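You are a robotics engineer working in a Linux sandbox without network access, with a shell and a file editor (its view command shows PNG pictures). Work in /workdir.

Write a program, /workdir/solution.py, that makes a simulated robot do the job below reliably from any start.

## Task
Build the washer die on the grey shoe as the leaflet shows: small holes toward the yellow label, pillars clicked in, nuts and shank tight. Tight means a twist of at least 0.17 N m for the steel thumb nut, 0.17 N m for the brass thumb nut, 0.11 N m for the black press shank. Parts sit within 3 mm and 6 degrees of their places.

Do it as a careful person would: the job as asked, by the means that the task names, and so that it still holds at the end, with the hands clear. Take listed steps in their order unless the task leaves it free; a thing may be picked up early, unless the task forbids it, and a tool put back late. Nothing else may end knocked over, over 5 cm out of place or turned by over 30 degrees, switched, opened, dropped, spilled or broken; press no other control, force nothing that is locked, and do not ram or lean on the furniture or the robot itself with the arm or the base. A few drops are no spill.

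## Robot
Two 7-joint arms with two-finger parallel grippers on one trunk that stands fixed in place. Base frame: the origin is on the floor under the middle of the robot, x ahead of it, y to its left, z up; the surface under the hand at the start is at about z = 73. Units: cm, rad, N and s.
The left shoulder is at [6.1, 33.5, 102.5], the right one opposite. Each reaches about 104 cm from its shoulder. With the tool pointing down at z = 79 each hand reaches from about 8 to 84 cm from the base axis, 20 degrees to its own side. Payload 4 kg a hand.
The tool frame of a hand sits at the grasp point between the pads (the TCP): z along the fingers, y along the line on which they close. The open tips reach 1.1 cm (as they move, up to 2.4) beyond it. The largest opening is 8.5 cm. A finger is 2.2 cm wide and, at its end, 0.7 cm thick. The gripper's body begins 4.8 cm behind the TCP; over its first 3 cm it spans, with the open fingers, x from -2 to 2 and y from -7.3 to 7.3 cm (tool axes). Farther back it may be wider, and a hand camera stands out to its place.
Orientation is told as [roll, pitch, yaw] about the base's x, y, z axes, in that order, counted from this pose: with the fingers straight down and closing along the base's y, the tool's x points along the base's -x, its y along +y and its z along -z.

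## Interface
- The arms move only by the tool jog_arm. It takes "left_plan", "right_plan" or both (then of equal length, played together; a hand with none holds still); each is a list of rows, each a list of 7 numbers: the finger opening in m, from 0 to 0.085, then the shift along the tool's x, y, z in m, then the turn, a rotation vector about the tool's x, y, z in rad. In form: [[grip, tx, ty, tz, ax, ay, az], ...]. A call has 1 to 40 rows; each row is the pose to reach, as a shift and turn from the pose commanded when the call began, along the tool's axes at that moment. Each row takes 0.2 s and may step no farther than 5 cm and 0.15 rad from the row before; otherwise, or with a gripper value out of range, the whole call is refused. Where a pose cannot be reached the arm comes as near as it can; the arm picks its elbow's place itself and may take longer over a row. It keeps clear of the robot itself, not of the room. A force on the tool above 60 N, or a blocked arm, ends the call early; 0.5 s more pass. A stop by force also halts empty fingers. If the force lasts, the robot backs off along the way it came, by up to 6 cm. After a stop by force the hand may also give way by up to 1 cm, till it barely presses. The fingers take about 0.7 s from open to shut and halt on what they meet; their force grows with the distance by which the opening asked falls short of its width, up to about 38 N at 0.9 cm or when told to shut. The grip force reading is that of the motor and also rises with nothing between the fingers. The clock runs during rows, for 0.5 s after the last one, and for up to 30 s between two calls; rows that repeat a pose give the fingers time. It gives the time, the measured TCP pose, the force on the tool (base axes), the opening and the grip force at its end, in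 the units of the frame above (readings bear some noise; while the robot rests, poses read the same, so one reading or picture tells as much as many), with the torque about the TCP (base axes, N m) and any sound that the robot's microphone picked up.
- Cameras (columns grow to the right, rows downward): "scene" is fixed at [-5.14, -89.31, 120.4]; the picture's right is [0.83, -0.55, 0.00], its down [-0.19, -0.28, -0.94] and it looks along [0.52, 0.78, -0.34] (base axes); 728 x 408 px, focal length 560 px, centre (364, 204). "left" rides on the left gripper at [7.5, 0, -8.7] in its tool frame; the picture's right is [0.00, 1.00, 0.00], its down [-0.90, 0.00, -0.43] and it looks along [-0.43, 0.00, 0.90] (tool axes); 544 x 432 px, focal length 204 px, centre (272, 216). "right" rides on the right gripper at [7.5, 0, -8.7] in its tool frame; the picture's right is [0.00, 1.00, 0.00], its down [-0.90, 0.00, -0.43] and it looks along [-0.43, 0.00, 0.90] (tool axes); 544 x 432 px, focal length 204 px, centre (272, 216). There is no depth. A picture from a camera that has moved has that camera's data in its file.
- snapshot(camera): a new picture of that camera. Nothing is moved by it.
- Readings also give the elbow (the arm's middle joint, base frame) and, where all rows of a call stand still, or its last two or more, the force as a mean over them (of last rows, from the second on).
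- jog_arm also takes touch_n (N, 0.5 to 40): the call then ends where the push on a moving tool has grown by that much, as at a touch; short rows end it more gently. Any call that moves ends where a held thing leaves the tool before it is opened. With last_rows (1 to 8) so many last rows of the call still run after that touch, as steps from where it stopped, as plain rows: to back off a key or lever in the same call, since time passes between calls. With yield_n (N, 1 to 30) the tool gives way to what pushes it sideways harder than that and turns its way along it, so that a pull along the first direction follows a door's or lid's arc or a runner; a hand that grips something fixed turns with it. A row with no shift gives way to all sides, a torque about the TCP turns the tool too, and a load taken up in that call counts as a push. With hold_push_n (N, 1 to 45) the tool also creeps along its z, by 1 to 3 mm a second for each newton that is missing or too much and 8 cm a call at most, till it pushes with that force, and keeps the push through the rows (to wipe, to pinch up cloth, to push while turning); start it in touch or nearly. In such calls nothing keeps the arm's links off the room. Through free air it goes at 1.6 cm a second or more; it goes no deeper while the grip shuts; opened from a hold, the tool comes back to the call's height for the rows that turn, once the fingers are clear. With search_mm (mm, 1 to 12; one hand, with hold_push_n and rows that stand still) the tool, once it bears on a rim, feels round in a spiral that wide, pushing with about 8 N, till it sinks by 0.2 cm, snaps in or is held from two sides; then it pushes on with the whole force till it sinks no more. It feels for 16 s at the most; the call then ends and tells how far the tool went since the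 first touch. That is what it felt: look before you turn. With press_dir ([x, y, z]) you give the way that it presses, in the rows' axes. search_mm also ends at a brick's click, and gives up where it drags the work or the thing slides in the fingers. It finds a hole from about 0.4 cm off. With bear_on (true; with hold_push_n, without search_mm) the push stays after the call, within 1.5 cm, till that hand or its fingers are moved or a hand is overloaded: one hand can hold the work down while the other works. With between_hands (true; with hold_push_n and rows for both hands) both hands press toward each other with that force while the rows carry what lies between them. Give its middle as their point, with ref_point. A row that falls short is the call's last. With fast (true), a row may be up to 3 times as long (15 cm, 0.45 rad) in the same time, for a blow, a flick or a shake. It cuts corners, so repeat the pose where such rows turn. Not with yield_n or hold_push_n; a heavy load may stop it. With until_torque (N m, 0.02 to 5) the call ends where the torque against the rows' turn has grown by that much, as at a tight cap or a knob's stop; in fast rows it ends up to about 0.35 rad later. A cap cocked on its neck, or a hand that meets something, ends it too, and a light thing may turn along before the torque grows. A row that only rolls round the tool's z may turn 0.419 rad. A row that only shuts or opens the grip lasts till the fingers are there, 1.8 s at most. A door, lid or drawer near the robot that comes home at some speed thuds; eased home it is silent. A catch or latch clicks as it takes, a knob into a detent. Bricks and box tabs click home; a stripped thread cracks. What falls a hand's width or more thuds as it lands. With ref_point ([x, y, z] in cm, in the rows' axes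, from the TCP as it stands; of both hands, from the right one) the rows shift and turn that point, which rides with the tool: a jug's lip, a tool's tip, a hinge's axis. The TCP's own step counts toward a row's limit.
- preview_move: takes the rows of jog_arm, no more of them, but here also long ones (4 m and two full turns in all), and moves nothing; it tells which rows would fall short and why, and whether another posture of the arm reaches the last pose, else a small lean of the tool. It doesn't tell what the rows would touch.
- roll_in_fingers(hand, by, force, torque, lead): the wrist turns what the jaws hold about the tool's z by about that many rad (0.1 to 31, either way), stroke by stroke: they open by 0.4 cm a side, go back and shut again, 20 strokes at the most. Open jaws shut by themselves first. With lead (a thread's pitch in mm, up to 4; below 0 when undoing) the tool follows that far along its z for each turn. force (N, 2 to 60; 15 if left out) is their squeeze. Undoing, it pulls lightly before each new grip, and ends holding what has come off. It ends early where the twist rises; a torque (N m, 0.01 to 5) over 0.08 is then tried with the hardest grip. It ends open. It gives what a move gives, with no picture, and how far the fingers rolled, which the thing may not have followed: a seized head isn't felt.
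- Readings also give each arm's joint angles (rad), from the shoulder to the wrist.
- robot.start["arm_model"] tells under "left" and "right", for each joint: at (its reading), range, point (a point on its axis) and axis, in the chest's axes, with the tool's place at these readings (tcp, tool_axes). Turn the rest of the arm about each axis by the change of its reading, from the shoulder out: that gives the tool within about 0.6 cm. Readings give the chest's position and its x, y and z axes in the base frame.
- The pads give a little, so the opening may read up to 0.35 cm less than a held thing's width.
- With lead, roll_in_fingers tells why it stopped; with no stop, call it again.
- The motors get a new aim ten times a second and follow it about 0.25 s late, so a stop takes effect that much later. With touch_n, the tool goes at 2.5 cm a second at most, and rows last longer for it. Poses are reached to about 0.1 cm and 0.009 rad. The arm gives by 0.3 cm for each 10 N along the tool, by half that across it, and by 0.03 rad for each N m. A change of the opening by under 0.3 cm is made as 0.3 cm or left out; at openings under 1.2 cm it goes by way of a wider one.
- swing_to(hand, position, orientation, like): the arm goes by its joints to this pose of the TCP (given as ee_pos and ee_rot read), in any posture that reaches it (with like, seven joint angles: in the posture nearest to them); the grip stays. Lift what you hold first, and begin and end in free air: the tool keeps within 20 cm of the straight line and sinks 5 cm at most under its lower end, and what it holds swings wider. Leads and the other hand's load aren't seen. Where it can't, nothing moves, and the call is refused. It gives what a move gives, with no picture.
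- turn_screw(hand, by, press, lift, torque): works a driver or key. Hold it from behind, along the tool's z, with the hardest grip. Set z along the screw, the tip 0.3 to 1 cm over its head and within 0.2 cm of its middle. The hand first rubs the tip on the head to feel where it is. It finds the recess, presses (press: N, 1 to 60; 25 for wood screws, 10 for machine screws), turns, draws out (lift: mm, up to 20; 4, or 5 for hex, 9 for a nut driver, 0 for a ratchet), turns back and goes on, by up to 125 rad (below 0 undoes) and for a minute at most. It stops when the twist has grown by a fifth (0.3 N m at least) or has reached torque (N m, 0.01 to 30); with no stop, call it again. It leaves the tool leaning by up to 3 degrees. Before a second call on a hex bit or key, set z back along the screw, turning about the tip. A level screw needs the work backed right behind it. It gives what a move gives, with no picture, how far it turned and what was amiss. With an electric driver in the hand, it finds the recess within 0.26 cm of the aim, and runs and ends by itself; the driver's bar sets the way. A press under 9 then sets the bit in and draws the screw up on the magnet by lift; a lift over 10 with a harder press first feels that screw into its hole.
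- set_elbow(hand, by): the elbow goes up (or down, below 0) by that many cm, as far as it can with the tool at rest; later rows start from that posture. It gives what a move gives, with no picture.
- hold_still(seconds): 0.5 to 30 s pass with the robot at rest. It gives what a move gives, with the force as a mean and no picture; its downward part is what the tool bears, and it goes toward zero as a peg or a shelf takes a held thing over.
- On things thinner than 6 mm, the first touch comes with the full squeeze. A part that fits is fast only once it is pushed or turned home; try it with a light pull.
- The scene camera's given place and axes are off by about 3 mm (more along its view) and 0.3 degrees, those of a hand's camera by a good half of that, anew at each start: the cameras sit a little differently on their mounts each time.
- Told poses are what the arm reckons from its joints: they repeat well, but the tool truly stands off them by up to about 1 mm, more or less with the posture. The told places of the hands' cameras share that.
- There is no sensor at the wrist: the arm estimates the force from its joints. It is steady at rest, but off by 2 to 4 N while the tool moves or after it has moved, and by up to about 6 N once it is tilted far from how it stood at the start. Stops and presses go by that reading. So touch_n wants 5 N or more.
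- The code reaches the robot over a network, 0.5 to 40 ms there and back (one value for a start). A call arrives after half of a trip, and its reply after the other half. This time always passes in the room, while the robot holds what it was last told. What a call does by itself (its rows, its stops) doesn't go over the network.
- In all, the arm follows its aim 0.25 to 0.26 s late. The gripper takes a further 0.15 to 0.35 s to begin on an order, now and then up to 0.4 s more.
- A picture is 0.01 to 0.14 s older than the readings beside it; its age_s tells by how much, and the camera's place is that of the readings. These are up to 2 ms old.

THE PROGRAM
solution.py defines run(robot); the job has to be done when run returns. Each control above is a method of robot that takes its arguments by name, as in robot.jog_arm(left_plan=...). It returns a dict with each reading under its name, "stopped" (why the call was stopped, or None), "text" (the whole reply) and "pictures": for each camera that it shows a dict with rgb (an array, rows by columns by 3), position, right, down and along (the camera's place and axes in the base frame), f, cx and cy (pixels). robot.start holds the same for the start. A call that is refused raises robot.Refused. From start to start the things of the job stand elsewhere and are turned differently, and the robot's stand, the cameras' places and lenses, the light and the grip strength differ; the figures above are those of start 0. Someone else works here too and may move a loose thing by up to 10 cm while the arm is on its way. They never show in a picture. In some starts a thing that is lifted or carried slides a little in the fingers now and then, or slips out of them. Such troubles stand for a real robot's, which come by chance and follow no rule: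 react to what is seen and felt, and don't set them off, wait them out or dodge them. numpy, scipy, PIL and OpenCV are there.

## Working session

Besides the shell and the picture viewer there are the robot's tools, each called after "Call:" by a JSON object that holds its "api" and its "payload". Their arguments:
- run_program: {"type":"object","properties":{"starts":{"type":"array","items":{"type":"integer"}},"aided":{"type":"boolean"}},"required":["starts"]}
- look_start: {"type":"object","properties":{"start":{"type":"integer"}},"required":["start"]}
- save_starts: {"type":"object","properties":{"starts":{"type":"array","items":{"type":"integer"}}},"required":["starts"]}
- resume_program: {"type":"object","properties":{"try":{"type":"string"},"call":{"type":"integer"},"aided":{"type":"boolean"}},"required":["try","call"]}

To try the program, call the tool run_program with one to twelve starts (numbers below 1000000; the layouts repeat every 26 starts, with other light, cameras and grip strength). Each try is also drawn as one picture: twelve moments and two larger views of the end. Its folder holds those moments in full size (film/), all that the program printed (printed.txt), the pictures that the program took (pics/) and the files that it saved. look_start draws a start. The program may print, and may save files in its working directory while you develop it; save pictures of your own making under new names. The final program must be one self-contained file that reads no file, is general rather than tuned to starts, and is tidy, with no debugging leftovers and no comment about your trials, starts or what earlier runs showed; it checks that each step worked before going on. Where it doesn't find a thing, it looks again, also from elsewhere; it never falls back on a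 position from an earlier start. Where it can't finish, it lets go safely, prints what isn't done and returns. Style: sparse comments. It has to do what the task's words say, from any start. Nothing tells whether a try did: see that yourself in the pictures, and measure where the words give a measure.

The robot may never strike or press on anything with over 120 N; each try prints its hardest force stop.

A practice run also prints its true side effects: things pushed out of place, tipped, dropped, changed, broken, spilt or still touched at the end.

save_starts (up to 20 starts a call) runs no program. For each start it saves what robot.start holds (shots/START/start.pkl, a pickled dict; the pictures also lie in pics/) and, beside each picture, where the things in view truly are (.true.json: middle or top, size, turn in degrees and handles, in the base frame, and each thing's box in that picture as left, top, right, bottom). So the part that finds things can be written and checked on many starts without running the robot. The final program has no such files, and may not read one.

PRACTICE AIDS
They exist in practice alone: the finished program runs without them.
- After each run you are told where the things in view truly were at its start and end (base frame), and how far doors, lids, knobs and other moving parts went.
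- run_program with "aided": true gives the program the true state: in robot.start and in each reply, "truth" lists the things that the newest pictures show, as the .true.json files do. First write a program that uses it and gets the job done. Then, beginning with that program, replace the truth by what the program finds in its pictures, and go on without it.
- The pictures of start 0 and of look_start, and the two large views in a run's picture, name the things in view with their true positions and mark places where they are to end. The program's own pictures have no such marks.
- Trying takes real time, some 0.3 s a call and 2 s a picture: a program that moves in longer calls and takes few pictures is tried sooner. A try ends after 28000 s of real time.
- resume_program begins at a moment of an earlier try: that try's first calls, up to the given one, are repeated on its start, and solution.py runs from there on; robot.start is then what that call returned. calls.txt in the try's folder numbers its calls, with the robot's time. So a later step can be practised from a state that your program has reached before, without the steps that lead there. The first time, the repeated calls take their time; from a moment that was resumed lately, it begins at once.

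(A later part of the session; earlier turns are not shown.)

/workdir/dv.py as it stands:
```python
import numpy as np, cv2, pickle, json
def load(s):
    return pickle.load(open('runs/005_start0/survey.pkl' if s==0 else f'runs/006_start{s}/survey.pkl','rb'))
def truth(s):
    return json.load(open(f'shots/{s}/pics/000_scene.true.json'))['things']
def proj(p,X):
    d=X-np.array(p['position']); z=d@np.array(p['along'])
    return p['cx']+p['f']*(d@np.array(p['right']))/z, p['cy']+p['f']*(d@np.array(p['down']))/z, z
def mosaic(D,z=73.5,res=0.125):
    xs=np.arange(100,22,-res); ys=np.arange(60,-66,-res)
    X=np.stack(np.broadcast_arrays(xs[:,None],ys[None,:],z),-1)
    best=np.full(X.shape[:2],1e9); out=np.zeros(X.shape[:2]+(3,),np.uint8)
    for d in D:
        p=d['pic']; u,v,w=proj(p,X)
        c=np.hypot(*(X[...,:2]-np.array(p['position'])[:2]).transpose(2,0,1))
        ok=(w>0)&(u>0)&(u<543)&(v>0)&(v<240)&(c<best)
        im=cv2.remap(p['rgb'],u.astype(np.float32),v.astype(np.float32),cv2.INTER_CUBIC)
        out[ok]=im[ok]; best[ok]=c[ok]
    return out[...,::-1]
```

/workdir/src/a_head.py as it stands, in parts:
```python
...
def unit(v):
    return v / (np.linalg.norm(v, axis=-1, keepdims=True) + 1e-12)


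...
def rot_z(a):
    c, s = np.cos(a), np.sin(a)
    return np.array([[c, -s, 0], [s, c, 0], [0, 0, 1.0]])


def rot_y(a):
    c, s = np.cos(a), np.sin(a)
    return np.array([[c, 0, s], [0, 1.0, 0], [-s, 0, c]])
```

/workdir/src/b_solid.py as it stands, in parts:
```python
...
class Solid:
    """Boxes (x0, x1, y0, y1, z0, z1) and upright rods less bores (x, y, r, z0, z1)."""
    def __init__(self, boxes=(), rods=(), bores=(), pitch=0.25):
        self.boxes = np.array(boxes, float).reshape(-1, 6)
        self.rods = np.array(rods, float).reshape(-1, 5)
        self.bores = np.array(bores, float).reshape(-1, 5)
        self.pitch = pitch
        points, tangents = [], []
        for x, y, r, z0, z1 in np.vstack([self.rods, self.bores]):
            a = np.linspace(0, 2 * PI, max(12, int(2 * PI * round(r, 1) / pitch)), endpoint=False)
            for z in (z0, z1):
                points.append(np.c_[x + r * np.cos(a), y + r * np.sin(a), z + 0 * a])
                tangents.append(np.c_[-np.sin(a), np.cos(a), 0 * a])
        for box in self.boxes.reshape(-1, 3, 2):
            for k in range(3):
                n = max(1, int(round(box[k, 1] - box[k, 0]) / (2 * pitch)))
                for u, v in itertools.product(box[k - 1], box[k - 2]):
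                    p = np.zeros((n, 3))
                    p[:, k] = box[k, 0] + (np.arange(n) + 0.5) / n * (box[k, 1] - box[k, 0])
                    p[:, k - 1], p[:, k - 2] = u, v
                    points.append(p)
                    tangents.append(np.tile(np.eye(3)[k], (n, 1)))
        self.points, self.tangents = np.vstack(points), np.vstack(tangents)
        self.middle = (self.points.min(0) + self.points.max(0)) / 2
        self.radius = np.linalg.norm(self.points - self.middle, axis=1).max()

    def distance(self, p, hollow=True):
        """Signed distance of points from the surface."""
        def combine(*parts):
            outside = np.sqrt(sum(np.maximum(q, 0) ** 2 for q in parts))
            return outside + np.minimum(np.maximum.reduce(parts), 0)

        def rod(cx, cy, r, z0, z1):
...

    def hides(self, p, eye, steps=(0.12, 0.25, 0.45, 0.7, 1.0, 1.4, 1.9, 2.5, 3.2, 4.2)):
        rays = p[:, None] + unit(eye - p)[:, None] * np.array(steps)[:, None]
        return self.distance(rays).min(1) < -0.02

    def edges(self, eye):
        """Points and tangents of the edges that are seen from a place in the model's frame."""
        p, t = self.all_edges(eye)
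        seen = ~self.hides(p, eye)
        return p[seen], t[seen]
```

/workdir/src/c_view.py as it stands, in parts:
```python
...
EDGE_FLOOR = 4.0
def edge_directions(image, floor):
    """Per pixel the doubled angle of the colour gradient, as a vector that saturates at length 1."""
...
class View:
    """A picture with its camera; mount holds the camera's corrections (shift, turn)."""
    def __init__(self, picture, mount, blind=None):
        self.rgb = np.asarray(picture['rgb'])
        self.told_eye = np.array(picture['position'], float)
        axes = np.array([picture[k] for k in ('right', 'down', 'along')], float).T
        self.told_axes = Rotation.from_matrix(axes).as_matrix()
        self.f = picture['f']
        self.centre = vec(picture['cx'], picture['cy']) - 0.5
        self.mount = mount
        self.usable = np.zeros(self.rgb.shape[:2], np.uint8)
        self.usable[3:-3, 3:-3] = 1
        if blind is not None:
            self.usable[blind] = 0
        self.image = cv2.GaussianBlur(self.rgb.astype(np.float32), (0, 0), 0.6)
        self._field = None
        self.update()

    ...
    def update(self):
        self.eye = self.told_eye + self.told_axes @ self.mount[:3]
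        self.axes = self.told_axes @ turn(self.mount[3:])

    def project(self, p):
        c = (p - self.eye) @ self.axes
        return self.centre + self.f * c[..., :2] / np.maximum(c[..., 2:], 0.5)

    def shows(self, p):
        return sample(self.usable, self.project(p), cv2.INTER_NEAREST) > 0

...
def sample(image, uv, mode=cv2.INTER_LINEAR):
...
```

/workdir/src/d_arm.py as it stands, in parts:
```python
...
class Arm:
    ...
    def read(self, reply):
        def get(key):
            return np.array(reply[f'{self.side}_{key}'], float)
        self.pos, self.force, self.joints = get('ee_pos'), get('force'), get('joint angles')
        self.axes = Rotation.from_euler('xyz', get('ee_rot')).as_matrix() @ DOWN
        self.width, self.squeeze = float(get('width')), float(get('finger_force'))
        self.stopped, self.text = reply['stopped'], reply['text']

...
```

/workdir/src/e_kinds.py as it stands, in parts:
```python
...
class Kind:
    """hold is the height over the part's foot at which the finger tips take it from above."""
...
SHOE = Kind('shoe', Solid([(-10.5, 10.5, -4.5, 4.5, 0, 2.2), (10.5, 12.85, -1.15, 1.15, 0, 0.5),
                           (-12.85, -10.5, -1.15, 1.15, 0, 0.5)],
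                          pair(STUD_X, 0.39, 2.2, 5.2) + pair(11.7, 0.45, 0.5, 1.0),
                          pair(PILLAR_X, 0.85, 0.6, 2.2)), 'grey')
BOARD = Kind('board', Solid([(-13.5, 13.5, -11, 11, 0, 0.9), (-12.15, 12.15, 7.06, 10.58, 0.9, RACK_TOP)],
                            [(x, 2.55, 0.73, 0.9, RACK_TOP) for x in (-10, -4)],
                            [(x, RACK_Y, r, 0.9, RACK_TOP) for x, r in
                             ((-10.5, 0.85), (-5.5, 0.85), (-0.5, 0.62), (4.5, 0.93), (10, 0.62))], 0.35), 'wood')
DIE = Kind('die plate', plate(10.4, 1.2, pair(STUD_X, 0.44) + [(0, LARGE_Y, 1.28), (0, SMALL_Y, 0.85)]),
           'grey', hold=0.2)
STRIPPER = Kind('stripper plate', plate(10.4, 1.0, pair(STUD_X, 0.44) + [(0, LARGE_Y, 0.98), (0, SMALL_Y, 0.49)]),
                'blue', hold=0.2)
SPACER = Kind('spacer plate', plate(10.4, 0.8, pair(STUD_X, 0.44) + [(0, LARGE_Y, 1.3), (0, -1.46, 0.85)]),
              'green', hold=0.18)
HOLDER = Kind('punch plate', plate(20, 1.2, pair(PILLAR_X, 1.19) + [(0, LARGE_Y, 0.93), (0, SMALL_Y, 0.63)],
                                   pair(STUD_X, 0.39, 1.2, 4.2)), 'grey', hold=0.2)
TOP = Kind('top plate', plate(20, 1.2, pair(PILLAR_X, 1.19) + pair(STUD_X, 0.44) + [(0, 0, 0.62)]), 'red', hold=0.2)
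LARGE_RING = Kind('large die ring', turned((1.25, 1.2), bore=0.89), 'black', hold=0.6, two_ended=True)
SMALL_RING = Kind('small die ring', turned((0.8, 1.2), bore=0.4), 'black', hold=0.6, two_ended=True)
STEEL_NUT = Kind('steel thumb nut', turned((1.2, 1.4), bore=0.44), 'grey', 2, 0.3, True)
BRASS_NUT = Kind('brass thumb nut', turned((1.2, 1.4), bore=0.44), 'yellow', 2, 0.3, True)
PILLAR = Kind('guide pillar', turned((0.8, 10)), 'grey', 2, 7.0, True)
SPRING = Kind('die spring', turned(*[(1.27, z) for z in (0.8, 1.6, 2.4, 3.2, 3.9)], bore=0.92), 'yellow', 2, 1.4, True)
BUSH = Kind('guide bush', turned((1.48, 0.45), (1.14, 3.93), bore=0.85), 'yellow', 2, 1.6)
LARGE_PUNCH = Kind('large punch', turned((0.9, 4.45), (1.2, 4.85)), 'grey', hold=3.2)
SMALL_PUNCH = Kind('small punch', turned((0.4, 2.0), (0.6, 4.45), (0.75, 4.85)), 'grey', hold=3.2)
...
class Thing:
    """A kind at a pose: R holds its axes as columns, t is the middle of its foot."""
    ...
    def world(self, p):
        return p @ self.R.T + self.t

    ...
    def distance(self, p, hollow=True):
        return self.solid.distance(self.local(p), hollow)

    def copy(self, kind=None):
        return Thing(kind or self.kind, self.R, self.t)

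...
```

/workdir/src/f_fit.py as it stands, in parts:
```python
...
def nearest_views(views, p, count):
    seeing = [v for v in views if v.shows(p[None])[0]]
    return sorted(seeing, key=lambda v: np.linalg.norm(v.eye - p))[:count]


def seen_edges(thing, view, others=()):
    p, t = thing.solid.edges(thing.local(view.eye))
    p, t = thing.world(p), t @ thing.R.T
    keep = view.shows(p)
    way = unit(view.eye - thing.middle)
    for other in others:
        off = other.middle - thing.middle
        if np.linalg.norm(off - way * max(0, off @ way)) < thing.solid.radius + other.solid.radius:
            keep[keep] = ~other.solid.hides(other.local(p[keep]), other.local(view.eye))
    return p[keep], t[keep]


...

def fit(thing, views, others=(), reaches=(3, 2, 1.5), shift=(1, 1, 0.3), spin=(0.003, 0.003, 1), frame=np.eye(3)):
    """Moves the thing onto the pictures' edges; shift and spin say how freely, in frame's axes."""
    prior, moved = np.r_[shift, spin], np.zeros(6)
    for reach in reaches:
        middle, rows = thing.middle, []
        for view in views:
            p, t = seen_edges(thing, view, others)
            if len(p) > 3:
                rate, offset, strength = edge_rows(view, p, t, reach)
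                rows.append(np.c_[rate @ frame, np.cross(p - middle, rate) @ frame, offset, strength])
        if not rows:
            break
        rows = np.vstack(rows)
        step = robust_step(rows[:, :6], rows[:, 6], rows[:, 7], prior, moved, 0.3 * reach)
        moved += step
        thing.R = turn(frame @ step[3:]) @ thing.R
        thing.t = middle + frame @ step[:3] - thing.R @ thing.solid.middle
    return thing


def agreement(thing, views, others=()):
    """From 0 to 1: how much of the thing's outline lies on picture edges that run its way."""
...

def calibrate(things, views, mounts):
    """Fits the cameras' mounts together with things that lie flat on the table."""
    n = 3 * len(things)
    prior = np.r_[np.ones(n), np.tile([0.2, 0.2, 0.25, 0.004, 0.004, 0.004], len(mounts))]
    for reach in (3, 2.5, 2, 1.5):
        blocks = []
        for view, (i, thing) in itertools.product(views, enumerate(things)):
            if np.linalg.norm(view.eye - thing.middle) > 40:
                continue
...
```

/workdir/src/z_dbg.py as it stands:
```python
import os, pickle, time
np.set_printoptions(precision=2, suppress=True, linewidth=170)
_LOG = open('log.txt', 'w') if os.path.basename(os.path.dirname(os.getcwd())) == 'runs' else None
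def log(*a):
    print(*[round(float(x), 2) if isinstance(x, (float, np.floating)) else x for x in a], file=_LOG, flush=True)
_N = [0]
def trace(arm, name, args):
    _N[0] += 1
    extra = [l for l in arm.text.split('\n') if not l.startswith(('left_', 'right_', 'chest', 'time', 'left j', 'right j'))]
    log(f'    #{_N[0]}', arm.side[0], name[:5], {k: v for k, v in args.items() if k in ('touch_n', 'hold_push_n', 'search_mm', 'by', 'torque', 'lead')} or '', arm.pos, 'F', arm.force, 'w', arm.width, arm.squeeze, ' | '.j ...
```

View /workdir/v/a.png

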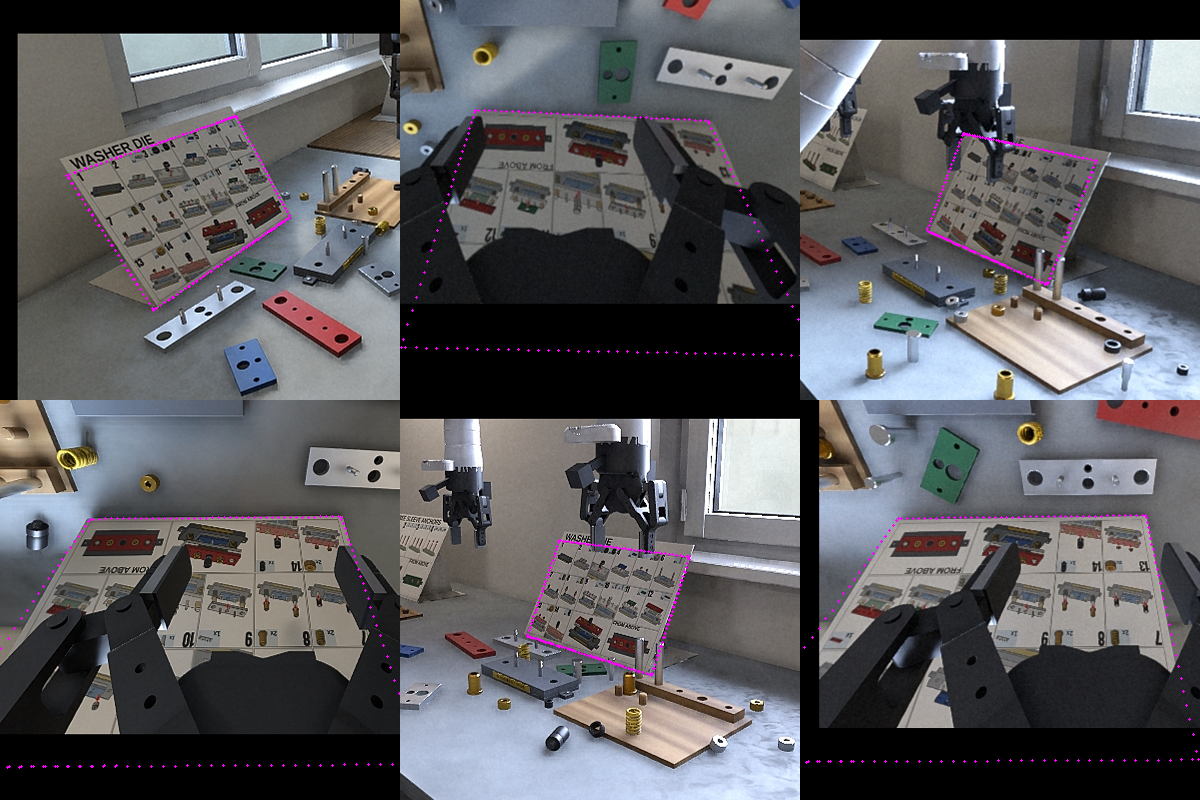

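```bash
cd /workdir && python3 - <<'EOF'
import re
p='src/b_solid.py'; s=open(p).read()
s=s.replace("""        self.radius = np.linalg.norm(self.points - self.middle, axis=1).max()
""","""        self.radius = np.linalg.norm(self.points - self.middle, axis=1).max()
        inner = np.random.default_rng(0).uniform(self.points.min(0), self.points.max(0), (600, 3))
        self.core = inner[self.distance(inner) < -0.1][:80]
        self.lumps = [np.array(list(itertools.product(box[:2], box[2:4], (z, min(z + 2.3, box[5])))))
                      for box in self.boxes for z in np.arange(box[4], box[5], 2.3)]
        ring = np.array([rot_z(a)[0] for a in np.arange(16) * PI / 8])
        self.lumps += [np.vstack([(x, y, z) + r * ring for z in (z0, z1)]) for x, y, r, z0, z1 in self.rods]
""")
s=s.replace("""    def hides(self, p, eye, steps=(0.12, 0.25, 0.45, 0.7, 1.0, 1.4, 1.9, 2.5, 3.2, 4.2)):
        rays = p[:, None] + unit(eye - p)[:, None] * np.array(steps)[:, None]
        return self.distance(rays).min(1) < -0.02
""","""    def hides(self, p, eye):
        steps = vec(0.12, 0.25, 0.45, 0.7, 1.0, 1.4, 1.9, 2.5, 3.2, 4.2)
        near = max(0.0, self.distance(p.mean(0)) - 2)
        way = unit(eye - p)
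        if near == 0:
            return self.distance(p[:, None] + way[:, None] * steps[:, None]).min(1) < -0.02
        for _ in range(12):
            gap = np.maximum(self.distance(p), 0)
            p = p + way * np.minimum(gap, 20)[:, None]
        return gap < 0.1
""")
s=s.replace("""        near = max(0.0, self.distance(p.mean(0)) - 2)
        way = unit(eye - p)
        if near == 0:
""","""        way = unit(eye - p)
        if self.distance(p).min() < 1:
""")
open(p,'w').write(s)

p='src/e_kinds.py'; s=open(p).read()
s=s.replace("""DIE = Kind(""","""LEAFLET = Kind('leaflet', Solid([(0, 0.15, -21.1, 21.1, 0, 29.7)], pitch=0.5), 'grey')
LEAFLET_LEAN = 0.48
DIE = Kind(""",1)
open(p,'w').write(s)

p='src/f_fit.py'; s=open(p).read()
s=s.replace("""        if np.linalg.norm(off - way * max(0, off @ way)) < thing.solid.radius + other.solid.radius:
""","""        apart = np.linalg.norm(off - way * max(0, off @ way))
        if other is not thing and keep.any() and apart < thing.solid.radius + other.solid.radius:
""")
s=s.replace('''def calibrate(''','''def tint(thing, views):
    """Logarithms of the thing's red, green and blue over those of the pictures' grey."""
    p = thing.world(thing.solid.core)
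    seen = [np.log((sample(v.image, v.project(p[v.shows(p)])) + 4) / v.grey) for v in views]
    return np.median(np.vstack(seen + [np.zeros((1, 3))]), axis=0)


def calibrate(''')
open(p,'w').write(s)

p='src/c_view.py'; s=open(p).read()
s=s.replace("""        self._field = None
        self.update()""","""        pixels = self.image[4:240:8, 4::8].reshape(-1, 3) + 4
        colourful = pixels.max(1) / pixels.min(1)
        self.grey = np.median(pixels[colourful <= np.percentile(colourful, 70)], axis=0)
        self._field = None
        self.update()""")
open(p,'w').write(s)
EOF
cat > src/g_find.py <<'EOF'
# ---------------------------------------------------------------- finding

CELL = 0.125


class Relief:
    """The height of the given things over the table, on a grid."""

    LOW = vec(5, -85)

    def __init__(self, things):
        grid = np.full((1360, 880), TABLE, np.float32)
        lumps = [thing.world(lump) for thing in things for lump in thing.solid.lumps]
        for p in sorted(lumps, key=lambda p: p[:, 2].max()):
            outline = cv2.convexHull(np.round((p[:, :2] - self.LOW) / CELL * 16).astype(np.int32))
            cv2.fillConvexPoly(grid, outline, max(TABLE, p[:, 2].max()), shift=4)
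        self.grids = {0: grid}

    def at(self, p, margin=0.0):
        """The greatest height within the margin of each point."""
        n = int(round(margin / CELL))
        if n not in self.grids:
            self.grids[n] = cv2.dilate(self.grids[0], cv2.getStructuringElement(cv2.MORPH_ELLIPSE, (2 * n + 1,) * 2))
        i = np.clip(np.round((p[..., :2] - self.LOW) / CELL).astype(int), 0, (879, 1359))
        return self.grids[n][i[..., 1], i[..., 0]]


class Plan:
    """The pictures' edges, laid together on level planes over a rectangle of the table."""

    def __init__(self, views, low, high):
        self.views, self.low = views, np.array(low, float)
        self.size = np.ceil((np.array(high) - low) / CELL / 2).astype(int) * 2
        self.places = self.low + CELL * np.stack(np.meshgrid(*map(np.arange, self.size)), -1)
        self.explain([])

    def explain(self, things):
        """Leaves out the edges of things that are known, and the room that they take."""
        self.planes, self.masks = {}, []
        for view in self.views:
            known = np.zeros(view.usable.shape, np.uint8)
            for thing in things:
                if np.linalg.norm(view.eye - thing.middle) < 45 + thing.solid.radius:
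                    p, t = seen_edges(thing, view)
                    ends = view.project(p[:, None] + t[:, None] * vec(-1, 1)[:, None] * thing.solid.pitch * 0.8)
                    cv2.polylines(known, list(np.round(ends).astype(np.int32)), False, 1, 2)
            self.masks.append(view.usable * (2 - known))
        relief = Relief(things)
        self.ground, self.rim = relief.at(self.places), relief.at(self.places, 0.8)

    def plane(self, z):
        if z not in self.planes:
            total = np.zeros((*self.size[::-1], 2), np.float32)
            weight = np.full(self.size[::-1], 0.03, np.float32)
            for v, mask in zip(self.views, self.masks):
                h = v.eye[2] - z
                i0, i1 = (np.clip((v.eye[:2] + s * h - self.low) / CELL, 0, self.size).astype(int) for s in (-1, 1))
                if (i1 - i0).min() < 4:
                    continue
                corner = vec(*(self.low + i0 * CELL), z) - v.eye
                K = np.array([[v.f, 0, v.centre[0]], [0, v.f, v.centre[1]], [0, 0, 1]])
                H = K @ v.axes.T @ np.c_[[CELL, 0, 0], [0, CELL, 0], corner]
                image, mask = (cv2.warpPerspective(a, H, (i1 - i0).tolist(), flags=mode | cv2.WARP_INVERSE_MAP)
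                               for a, mode in ((v.image, cv2.INTER_LINEAR), (mask, cv2.INTER_NEAREST)))
                x, y = (corner[k] + np.arange(i1[k] - i0[k]) * CELL for k in (0, 1))
                w = np.outer(np.exp(-2.5 * (y / h) ** 2), np.exp(-2.5 * (x / h) ** 2)).astype(np.float32)
                window = np.s_[i0[1]:i1[1], i0[0]:i1[0]]
                field = edge_directions(image, EDGE_FLOOR * min(1.0, CELL * v.f / h))
                total[window] += field * (w * (mask == 2))[..., None]
                weight[window] += w * vec(0, 0.5, 1).astype(np.float32)[mask]
            self.planes[z] = total / weight[..., None]
        return self.planes[z]

    def matches(self, kind, attitudes, count):
        """The best places for a kind's outline as seen from above."""
        solid = kind.solid
        scale = 1 if solid.radius < 2 or len(attitudes) == 1 else 2
        cell = CELL * scale
        half = int(solid.radius / cell) + 3
        ground, rim = self.ground[::scale, ::scale], self.rim[::scale, ::scale]
        levels, areas = np.unique(np.round(ground, 1), return_counts=True)
        supports = [(z, (np.abs(ground - z) < 0.3) | ((ground < z) & (np.abs(rim - z) < 0.3)))
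                    for z in levels[(areas * cell ** 2 > 25) & (levels < TABLE + 2.8)]]
        best = np.zeros(ground.shape, np.float32)
        which, poses = np.zeros(best.shape, int), []
        for R in attitudes:
            p, t = solid.edges(500 * R[2])
            p, t = (p - solid.middle) @ R.T, t @ R.T
            heights = ((solid.points - solid.middle) @ R.T)[:, 2]
            level = heights.max() * abs(R[2, 2]) if kind.round else heights.min() + kind.height * (kind is not LEAFLET)
            near = np.abs(p[:, 2] - level) < (0.7 if abs(R[2, 2]) < 0.5 else 0.25)
            p, t = p[near], t[near]
            weights = np.c_[t[:, 1] ** 2 - t[:, 0] ** 2, -2 * t[:, 0] * t[:, 1]] / (t[:, :2] ** 2).sum()
            kernel = np.zeros((2 * half + 1, 2 * half + 1, 2), np.float32)
            i = np.round(p[:, :2] / cell).astype(int) + half
            np.add.at(kernel, (i[:, 1], i[:, 0]), weights)
            kernel = cv2.GaussianBlur(kernel, (0, 0), 0.5)
            for support, allowed in supports:
                z = support - heights.min()
                field = self.plane(round(round((z + level - TABLE - 1.25) / 0.9) * 0.9 + TABLE + 1.25, 2))
                if scale > 1:
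                    field = cv2.resize(field, None, fx=0.5, fy=0.5, interpolation=cv2.INTER_AREA)
                score = allowed * sum(cv2.filter2D(field[..., k], -1, kernel[..., k], borderType=cv2.BORDER_CONSTANT)
                                      for k in (0, 1))
                which[score > best] = len(poses)
                best = np.maximum(best, score)
                poses.append((R, z))
        peaks = np.argwhere((best == ndimage.maximum_filter(best, int(2.0 / cell))) & (best > 0.08))
        found = []
        for j, i in sorted(peaks, key=lambda k: -best[k[0], k[1]])[:count]:
            R, z = poses[which[j, i]]
            middle = vec(*(self.low + (vec(i, j) + (scale - 1) / 4) * cell), z)
            found.append(Thing(kind, R, middle - R @ solid.middle))
            found[-1].score = best[j, i]
        return found


def flat(step, span=PI):
    return [rot_z(a) for a in np.arange(0, span - 1e-6, np.radians(step))]


def lying(kind):
    return [R @ rot_y(PI / 2) for R in flat(12, PI if kind.two_ended else 2 * PI)]
EOF
cat > t1.py <<'EOF'
import sys,glob
for f in sorted(glob.glob('/workdir/src/[a-g]*.py'))+['/workdir/src/z_dbg.py']: exec(open(f).read())
from dv import load,truth
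from mont import mont
def blind():
    b=np.zeros((432,544),bool); b[240:,:205]=1; b[240:,340:]=1; b[345:]=1; return b
NM={'steel die plate':DIE,'small die ring':SMALL_RING,'large die ring':LARGE_RING,'blue stripper plate':STRIPPER,'long punch plate':HOLDER,'green spacer plate':SPACER,'red top plate':TOP,'small round punch':SMALL_PUNCH,'large round punch':LARGE_PUNCH,'yellow die spring':SPRING,'brass guide bush':BUSH,'steel thumb nut':STEEL_NUT,'brass thumb nut':BRASS_NUT,'guide pillar':PILLAR}
def draw(v,objs,half=40,k=4,lab=''):
    uv0=v.project(objs[0].middle); M=np.array([[k,0,-k*(uv0[0]-half)],[0,k,-k*(uv0[1]-half)]])
    im=cv2.warpAffine(v.rgb[...,::-1].copy(),M,(int(2*half*k),int(2*half*k)),flags=cv2.INTER_CUBIC)
    for o in objs:
        for q in v.project(seen_edges(o,v)[0])@M[:,:2].T+M[:,2]: cv2.circle(im,(int(round(q[0])),int(round(q[1]))),1,(255,0,255),-1)
    cv2.putText(im,lab,(2,12),0,.4,(0,255,0)); return im
def views(s):
    M={'left':np.zeros(6),'right':np.zeros(6)}
    return [View(d['pic'],M[d['side']],blind()) for d in load(s)],list(M.values())
def name(x,T):
    m=[t['name'].split()[0][:3]+t['name'].split()[-1][:3] for t in T if np.linalg.norm(x.middle[:2]-t['centre'][:2])<.6]
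    return m[0] if m else '%d,%d'%tuple(x.middle[:2])
EOF
cat > t2.py <<'EOF'
from t1 import *
for s in map(int,sys.argv[1:]):
    V,M=views(s); T=truth(s); t0=time.time(); P=Plan(V,(22,-64),(101,58)); K=[]; print('START',s)
    for k,att in [(SHOE,flat(3)),(BOARD,flat(3,2*PI)),(LEAFLET,[rot_z(a)@rot_y(.48) for a in np.radians(np.arange(-20,21,1.))])]:
        c=P.matches(k,att,4); r=[]
        for x in c:
            s0=x.score; near=nearest_views(V,x.middle-(x.R[:,2]*14 if k is LEAFLET else 0),8); fit(x,near,(),(8,5,3,2) if k is LEAFLET else (4,3,2),shift=(1,1,.01)); x.score=agreement(x,near); r.append(f'{name(x,T)}:{s0:.2f}/{x.score:.2f}')
        K.append(max(c,key=lambda x:x.score)); print('  ',k.name,*r,K[-1].t,f'[{time.time()-t0:.1f}s]')
    calibrate(K[:2],V,M); print(np.array(M).round(4).tolist(),K[:2],f'[{time.time()-t0:.1f}s]')
EOF
python3 t2.py 0 6 8 10
```

```text
START 0
   shoe 57,0:0.48/0.33 53,-33:0.26/0.18 57,-4:0.25/0.19 57,-2:0.23/0.13 [57.08 -0.96 72.98] [2.3s]
   board 61,-30:0.41/0.64 56,-30:0.30/0.27 61,-33:0.23/0.27 65,-30:0.23/0.21 [ 61.27 -30.46  72.95] [6.8s]
   leaflet 83,4:0.74/0.66 57,-22:0.62/0.21 83,-4:0.55/0.46 56,-38:0.51/0.30 [76.47  4.15 73.13] [9.1s]
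[[-0.1197, 0.0855, 0.2147, -0.0021, -0.0001, 0.0005], [0.0281, 0.0111, -0.2244, 0.0014, -0.0022, -0.0017]] [<shoe [57.19 -0.99 75.58] tilt 0 yaw 90.0 s 0.33>, <board [ 61.2  -30.51  74.3 ] tilt 1 yaw -90.0 s 0.64>] [9.6s]
START 6
   shoe 57,-5:0.57/0.51 72,11:0.37/0.24 57,-4:0.30/0.20 57,-7:0.29/0.20 [57.31 -5.97 72.99] [2.4s]
   board 61,-35:0.44/0.68 57,-35:0.28/0.35 56,-35:0.28/0.30 65,-35:0.23/0.24 [ 61.26 -35.48  72.98] [6.1s]
   leaflet 84,0:0.77/0.83 57,-27:0.55/0.20 57,-36:0.47/0.17 57,-42:0.47/0.20 [77.73  0.38 73.07] [7.9s]
[[-0.0075, -0.1056, -0.1312, 0.0024, -0.0053, 0.0028], [-0.0871, -0.0623, -0.0917, 0.0015, 0.001, -0.0018]] [<shoe [57.16 -6.03 75.59] tilt 0 yaw 90.0 s 0.51>, <board [ 61.14 -35.57  74.33] tilt 0 yaw -90.0 s 0.68>] [8.4s]
START 8
   shoe 62,0:0.48/0.45 68,25:0.37/0.32 redpla:0.37/0.17 68,22:0.28/0.24 [62.23 -0.97 72.99] [2.7s]
   board 66,-30:0.46/0.65 stenut:0.34/0.24 70,-30:0.27/0.21 39,-51:0.23/0.12 [ 66.17 -30.39  72.95] [6.5s]
   leaflet 33,-42:0.83/0.40 32,36:0.75/0.43 32,31:0.75/0.45 32,34:0.75/0.44 [25.91 31.42 73.1 ] [8.3s]
[[0.0173, 0.0622, 0.3554, 0.0026, -0.0005, 0.0009], [0.0452, 0.1552, -0.2557, 0.0026, -0.0035, -0.0032]] [<shoe [62.24 -0.97 75.59] tilt 0 yaw 89.9 s 0.45>, <board [ 66.28 -30.5   74.3 ] tilt 1 yaw -90.1 s 0.65>] [8.7s]
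START 10
   shoe 62,9:0.43/0.32 58,-16:0.28/0.17 71,37:0.26/0.17 75,36:0.26/0.17 [62.02  9.07 73.02] [2.5s]
   board 66,-20:0.43/0.68 61,-20:0.31/0.27 70,-20:0.24/0.23 39,-42:0.21/0.09 [ 66.08 -20.61  72.97] [7.0s]
   leaflet 32,37:0.83/0.43 32,35:0.83/0.43 32,33:0.82/0.48 32,30:0.82/0.53 [25.69 30.44 73.1 ] [8.9s]
[[-0.0896, 0.1322, 0.4712, 0.0002, -0.0004, -0.0005], [0.1762, 0.1169, -0.1552, 0.0007, -0.0023, 0.0056]] [<shoe [62.2   9.03 75.62] tilt 0 yaw 90.0 s 0.32>, <board [ 66.2  -20.52  74.32] tilt 0 yaw -90.0 s 0.68>] [9.4s]
```

```bash
cd /workdir && python3 - <<'EOF'
p='src/f_fit.py'; s=open(p).read()
s=s.replace('''def fit(thing, views, others=(), reaches=(3, 2, 1.5), shift=(1, 1, 0.3), spin=(0.003, 0.003, 1), frame=np.eye(3)):
    """Moves the thing onto the pictures' edges; shift and spin say how freely, in frame's axes."""
    prior, moved = np.r_[shift, spin], np.zeros(6)''','''def fit(thing, views, others=(), reaches=(3, 2, 1.5), shift=(1, 1, 0), spin=(0, 0, 1), frame=np.eye(3)):
    """Moves the thing onto the pictures' edges; shift and spin say how freely, in frame's axes."""
    prior, moved = np.r_[shift, spin] + 1e-5, np.zeros(6)''')
open(p,'w').write(s)
EOF
cat > t3.py <<'EOF'
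from t1 import *
for s in map(int,sys.argv[1:]):
    V,M=views(s); T=truth(s); t0=time.time(); P=Plan(V,(22,-64),(101,58)); K=[]; print('START',s)
    for k,att in [(SHOE,flat(3)),(BOARD,flat(3,2*PI)),(LEAFLET,[rot_z(a)@rot_y(.48) for a in np.radians(np.arange(-20,21,1.))])]:
        c=[x for x in P.matches(k,att,40) if k is not LEAFLET or x.t[0]>K[0].t[0]+8][:3]
        for x in c:
            near=nearest_views(V,x.middle-(x.R[:,2]*14 if k is LEAFLET else 0),8); fit(x,near,(),(8,5,3,2) if k is LEAFLET else (4,3,2)); x.score=agreement(x,near)
        K.append(max(c,key=lambda x:x.score))
    calibrate(K[:2],V,M); P.explain(K)
    pickle.dump(([(x.kind.name,x.R,x.t) for x in K],M),open(f'v/fix{s}.pkl','wb'))
    for t in T:
        k=NM[t['name']]
        if not k.round: 
            x=Thing(k,rot_z(np.radians(t['turn_deg'] if 'turn_deg' in t else t['turn'])),t['centre']); x.t=x.t-x.R@k.solid.middle
        else: x=Thing(k,np.eye(3),vec(*t['centre'])-k.solid.middle)
        near=nearest_views(V,x.middle,5); m=x.middle; fit(x,near,K,shift=(1,1,.3)); c=tint(x,near)
        print(f'  {k.name:16s} {agreement(x,near,K):.2f} d',(x.middle-m).round(2),'lum %.2f r-g %.2f y-b %.2f'%(c.mean(),c[0]-c[1],c[:2].mean()-c[2]))
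EOF
python3 -c "
from dv import *
print(truth(0)[0])"; python3 t3.py 0 6 8 10 > v/o.txt; grep -v START v/o.txt | sort
```

```text
{'name': 'steel die plate', 'centre': [31.6, 13.8, 73.6], 'size': [10.4, 5.4, 1.2], 'yaw': 159.0, 'tilt': 0, 'foot_top_z': [73.0, 74.2], 'box': [210, 236, 263, 256]}Traceback (most recent call last):
  File "/workdir/t3.py", line 14, in <module>
    x=Thing(k,rot_z(np.radians(t['turn_deg'] if 'turn_deg' in t else t['turn'])),t['centre']); x.t=x.t-x.R@k.solid.middle
                                                                     ~^^^^^^^^
KeyError: 'turn'
```

```bash
cd /workdir && sed -i "s/t\['turn_deg'\] if 'turn_deg' in t else t\['turn'\]/t['yaw']/" t3.py && python3 t3.py 0 6 8 10 > v/o.txt; grep -v START v/o.txt | sort
```

```text
  brass thumb nut  0.74 d [ 0.06 -0.12 -0.25] lum -0.43 r-g 0.28 y-b 1.03
  brass thumb nut  0.78 d [-0.03 -0.04  0.03] lum -0.59 r-g 0.21 y-b 0.68
  brass thumb nut  0.84 d [-0.02 -0.05  0.  ] lum -0.15 r-g 0.18 y-b 0.34
  brass thumb nut  0.88 d [ 0.05 -0.05 -0.04] lum 0.28 r-g 0.19 y-b 0.43
  die plate        0.61 d [-0.03  0.08 -0.08] lum -0.23 r-g 0.04 y-b 0.07
  die plate        0.64 d [-0.06  0.01 -0.09] lum -0.24 r-g 0.03 y-b 0.00
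  die plate        0.69 d [-0.   -0.   -0.04] lum -0.02 r-g 0.02 y-b 0.01
  die plate        0.74 d [-0.01 -0.03  0.1 ] lum 0.02 r-g 0.02 y-b 0.01
  die spring       0.25 d [-0.    0.    0.05] lum -0.38 r-g 0.20 y-b 1.10
  die spring       0.53 d [ 0.   -0.07 -0.13] lum -0.20 r-g 0.13 y-b 0.83
  die spring       0.55 d [ 0.02  0.01 -0.11] lum -0.63 r-g 0.23 y-b 1.06
  die spring       0.58 d [ 0.03 -0.14 -0.27] lum -0.24 r-g 0.17 y-b 0.92
  die spring       0.61 d [ 0.07 -0.01 -0.06] lum -0.55 r-g 0.19 y-b 0.96
  die spring       0.62 d [ 0.2  -0.09 -0.3 ] lum -0.71 r-g 0.21 y-b 0.94
  die spring       0.63 d [ 0.06 -0.04 -0.02] lum 0.21 r-g 0.14 y-b 1.01
  die spring       0.73 d [-0.06 -0.01 -0.12] lum -0.16 r-g 0.18 y-b 1.00
  guide bush       0.59 d [-0.06 -0.1  -0.16] lum -0.86 r-g 0.42 y-b 1.21
  guide bush       0.60 d [ 0.06 -0.04  0.05] lum -0.50 r-g 0.21 y-b 0.55
  guide bush       0.70 d [ 0.04 -0.08 -0.  ] lum -0.49 r-g 0.21 y-b 0.61
  guide bush       0.70 d [-0.06  0.01  0.04] lum -0.76 r-g 0.23 y-b 0.69
  guide bush       0.71 d [ 0.05 -0.06  0.06] lum -0.76 r-g 0.28 y-b 0.70
  guide bush       0.72 d [-0.1  -0.06  0.17] lum -0.59 r-g 0.23 y-b 0.62
  guide bush       0.74 d [-0.06 -0.02  0.04] lum -0.70 r-g 0.24 y-b 0.66
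  guide bush       0.76 d [-0.1   0.02 -0.07] lum -0.58 r-g 0.25 y-b 0.76
  guide pillar     0.54 d [-0.04 -0.05 -0.26] lum -0.16 r-g 0.13 y-b 0.22
  guide pillar     0.59 d [-0.01  0.01 -0.23] lum -0.06 r-g 0.11 y-b 0.19
  guide pillar     0.62 d [ 0.04 -0.   -0.27] lum -0.20 r-g 0.13 y-b 0.17
  guide pillar     0.70 d [-0.03  0.02  0.28] lum -0.36 r-g 0.15 y-b 0.23
  large die ring   0.48 d [-0.08 -0.07 -0.08] lum -1.19 r-g 0.07 y-b 0.05
  large die ring   0.58 d [ 0.11 -0.03  0.12] lum -0.91 r-g -0.10 y-b -0.21
  large die ring   0.71 d [ 0.02 -0.    0.02] lum -0.80 r-g 0.03 y-b -0.08
  large die ring   0.72 d [-0.05 -0.    0.08] lum -0.88 r-g 0.10 y-b 0.12
  large punch      0.48 d [-0.02  0.06 -0.01] lum -0.27 r-g 0.01 y-b -0.01
  large punch      0.50 d [-0.07 -0.04 -0.11] lum -0.26 r-g 0.03 y-b 0.02
  large punch      0.53 d [-0.02 -0.05  0.1 ] lum 0.06 r-g -0.08 y-b -0.15
  large punch      0.60 d [-0.03 -0.05  0.03] lum -0.27 r-g 0.00 y-b -0.02
  punch plate      0.75 d [0.01 0.05 0.05] lum 0.38 r-g -0.02 y-b -0.07
  punch plate      0.76 d [ 0.01  0.02 -0.08] lum 0.33 r-g 0.01 y-b -0.04
  punch plate      0.76 d [0.02 0.03 0.  ] lum 0.07 r-g 0.02 y-b -0.00
  punch plate      0.79 d [-0.08  0.03 -0.02] lum 0.21 r-g -0.02 y-b -0.05
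  small die ring   0.70 d [ 0.05 -0.05  0.03] lum -0.34 r-g -0.06 y-b -0.15
  small die ring   0.71 d [ 0.03 -0.05  0.03] lum -0.62 r-g -0.08 y-b -0.16
  small die ring   0.72 d [-0.2  -0.13 -0.5 ] lum -0.85 r-g 0.01 y-b -0.03
  small die ring   0.79 d [-0.03  0.    0.06] lum -0.70 r-g -0.01 y-b -0.06
  small punch      0.35 d [ 0.01 -0.11 -0.16] lum 0.02 r-g 0.03 y-b -0.00
  small punch      0.42 d [ 0.    0.05 -0.12] lum -0.25 r-g 0.04 y-b 0.06
  small punch      0.54 d [ 0.01 -0.02  0.08] lum -0.28 r-g -0.01 y-b -0.05
  small punch      0.54 d [ 0.07 -0.   -0.09] lum -0.62 r-g 0.02 y-b 0.00
  spacer plate     0.62 d [ 0.05  0.02 -0.02] lum -0.52 r-g -0.45 y-b -0.02
  spacer plate     0.66 d [-0.1  -0.05  0.08] lum -0.44 r-g -0.46 y-b 0.02
  spacer plate     0.69 d [-0.04  0.08 -0.08] lum -0.89 r-g -0.53 y-b 0.04
  spacer plate     0.76 d [ 0.01 -0.01  0.  ] lum -0.40 r-g -0.45 y-b -0.03
  steel thumb nut  0.63 d [-0.05 -0.01 -0.02] lum 0.15 r-g 0.02 y-b 0.00
  steel thumb nut  0.67 d [-0.09 -0.13 -0.01] lum -0.06 r-g -0.01 y-b -0.01
  steel thumb nut  0.71 d [-0.06 -0.01  0.03] lum 0.02 r-g -0.04 y-b -0.09
  steel thumb nut  0.73 d [ 0.04 -0.    0.03] lum -0.13 r-g 0.01 y-b -0.05
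  stripper plate   0.75 d [ 0.   -0.01 -0.03] lum -0.49 r-g -0.28 y-b -0.48
  stripper plate   0.75 d [-0.03 -0.    0.02] lum -0.31 r-g -0.34 y-b -0.64
  stripper plate   0.75 d [-0.12 -0.02  0.04] lum -0.39 r-g -0.34 y-b -0.65
  stripper plate   0.82 d [-0.    0.09  0.03] lum -0.42 r-g -0.41 y-b -0.68
  top plate        0.81 d [ 0.01  0.05 -0.01] lum -0.45 r-g 0.87 y-b 0.43
  top plate        0.84 d [ 0.    0.05 -0.01] lum -0.32 r-g 1.02 y-b 0.58
  top plate        0.85 d [-0.1  -0.04  0.05] lum -0.42 r-g 0.82 y-b 0.47
  top plate        0.86 d [ 0.02 -0.01  0.03] lum -0.44 r-g 0.99 y-b 0.59
```

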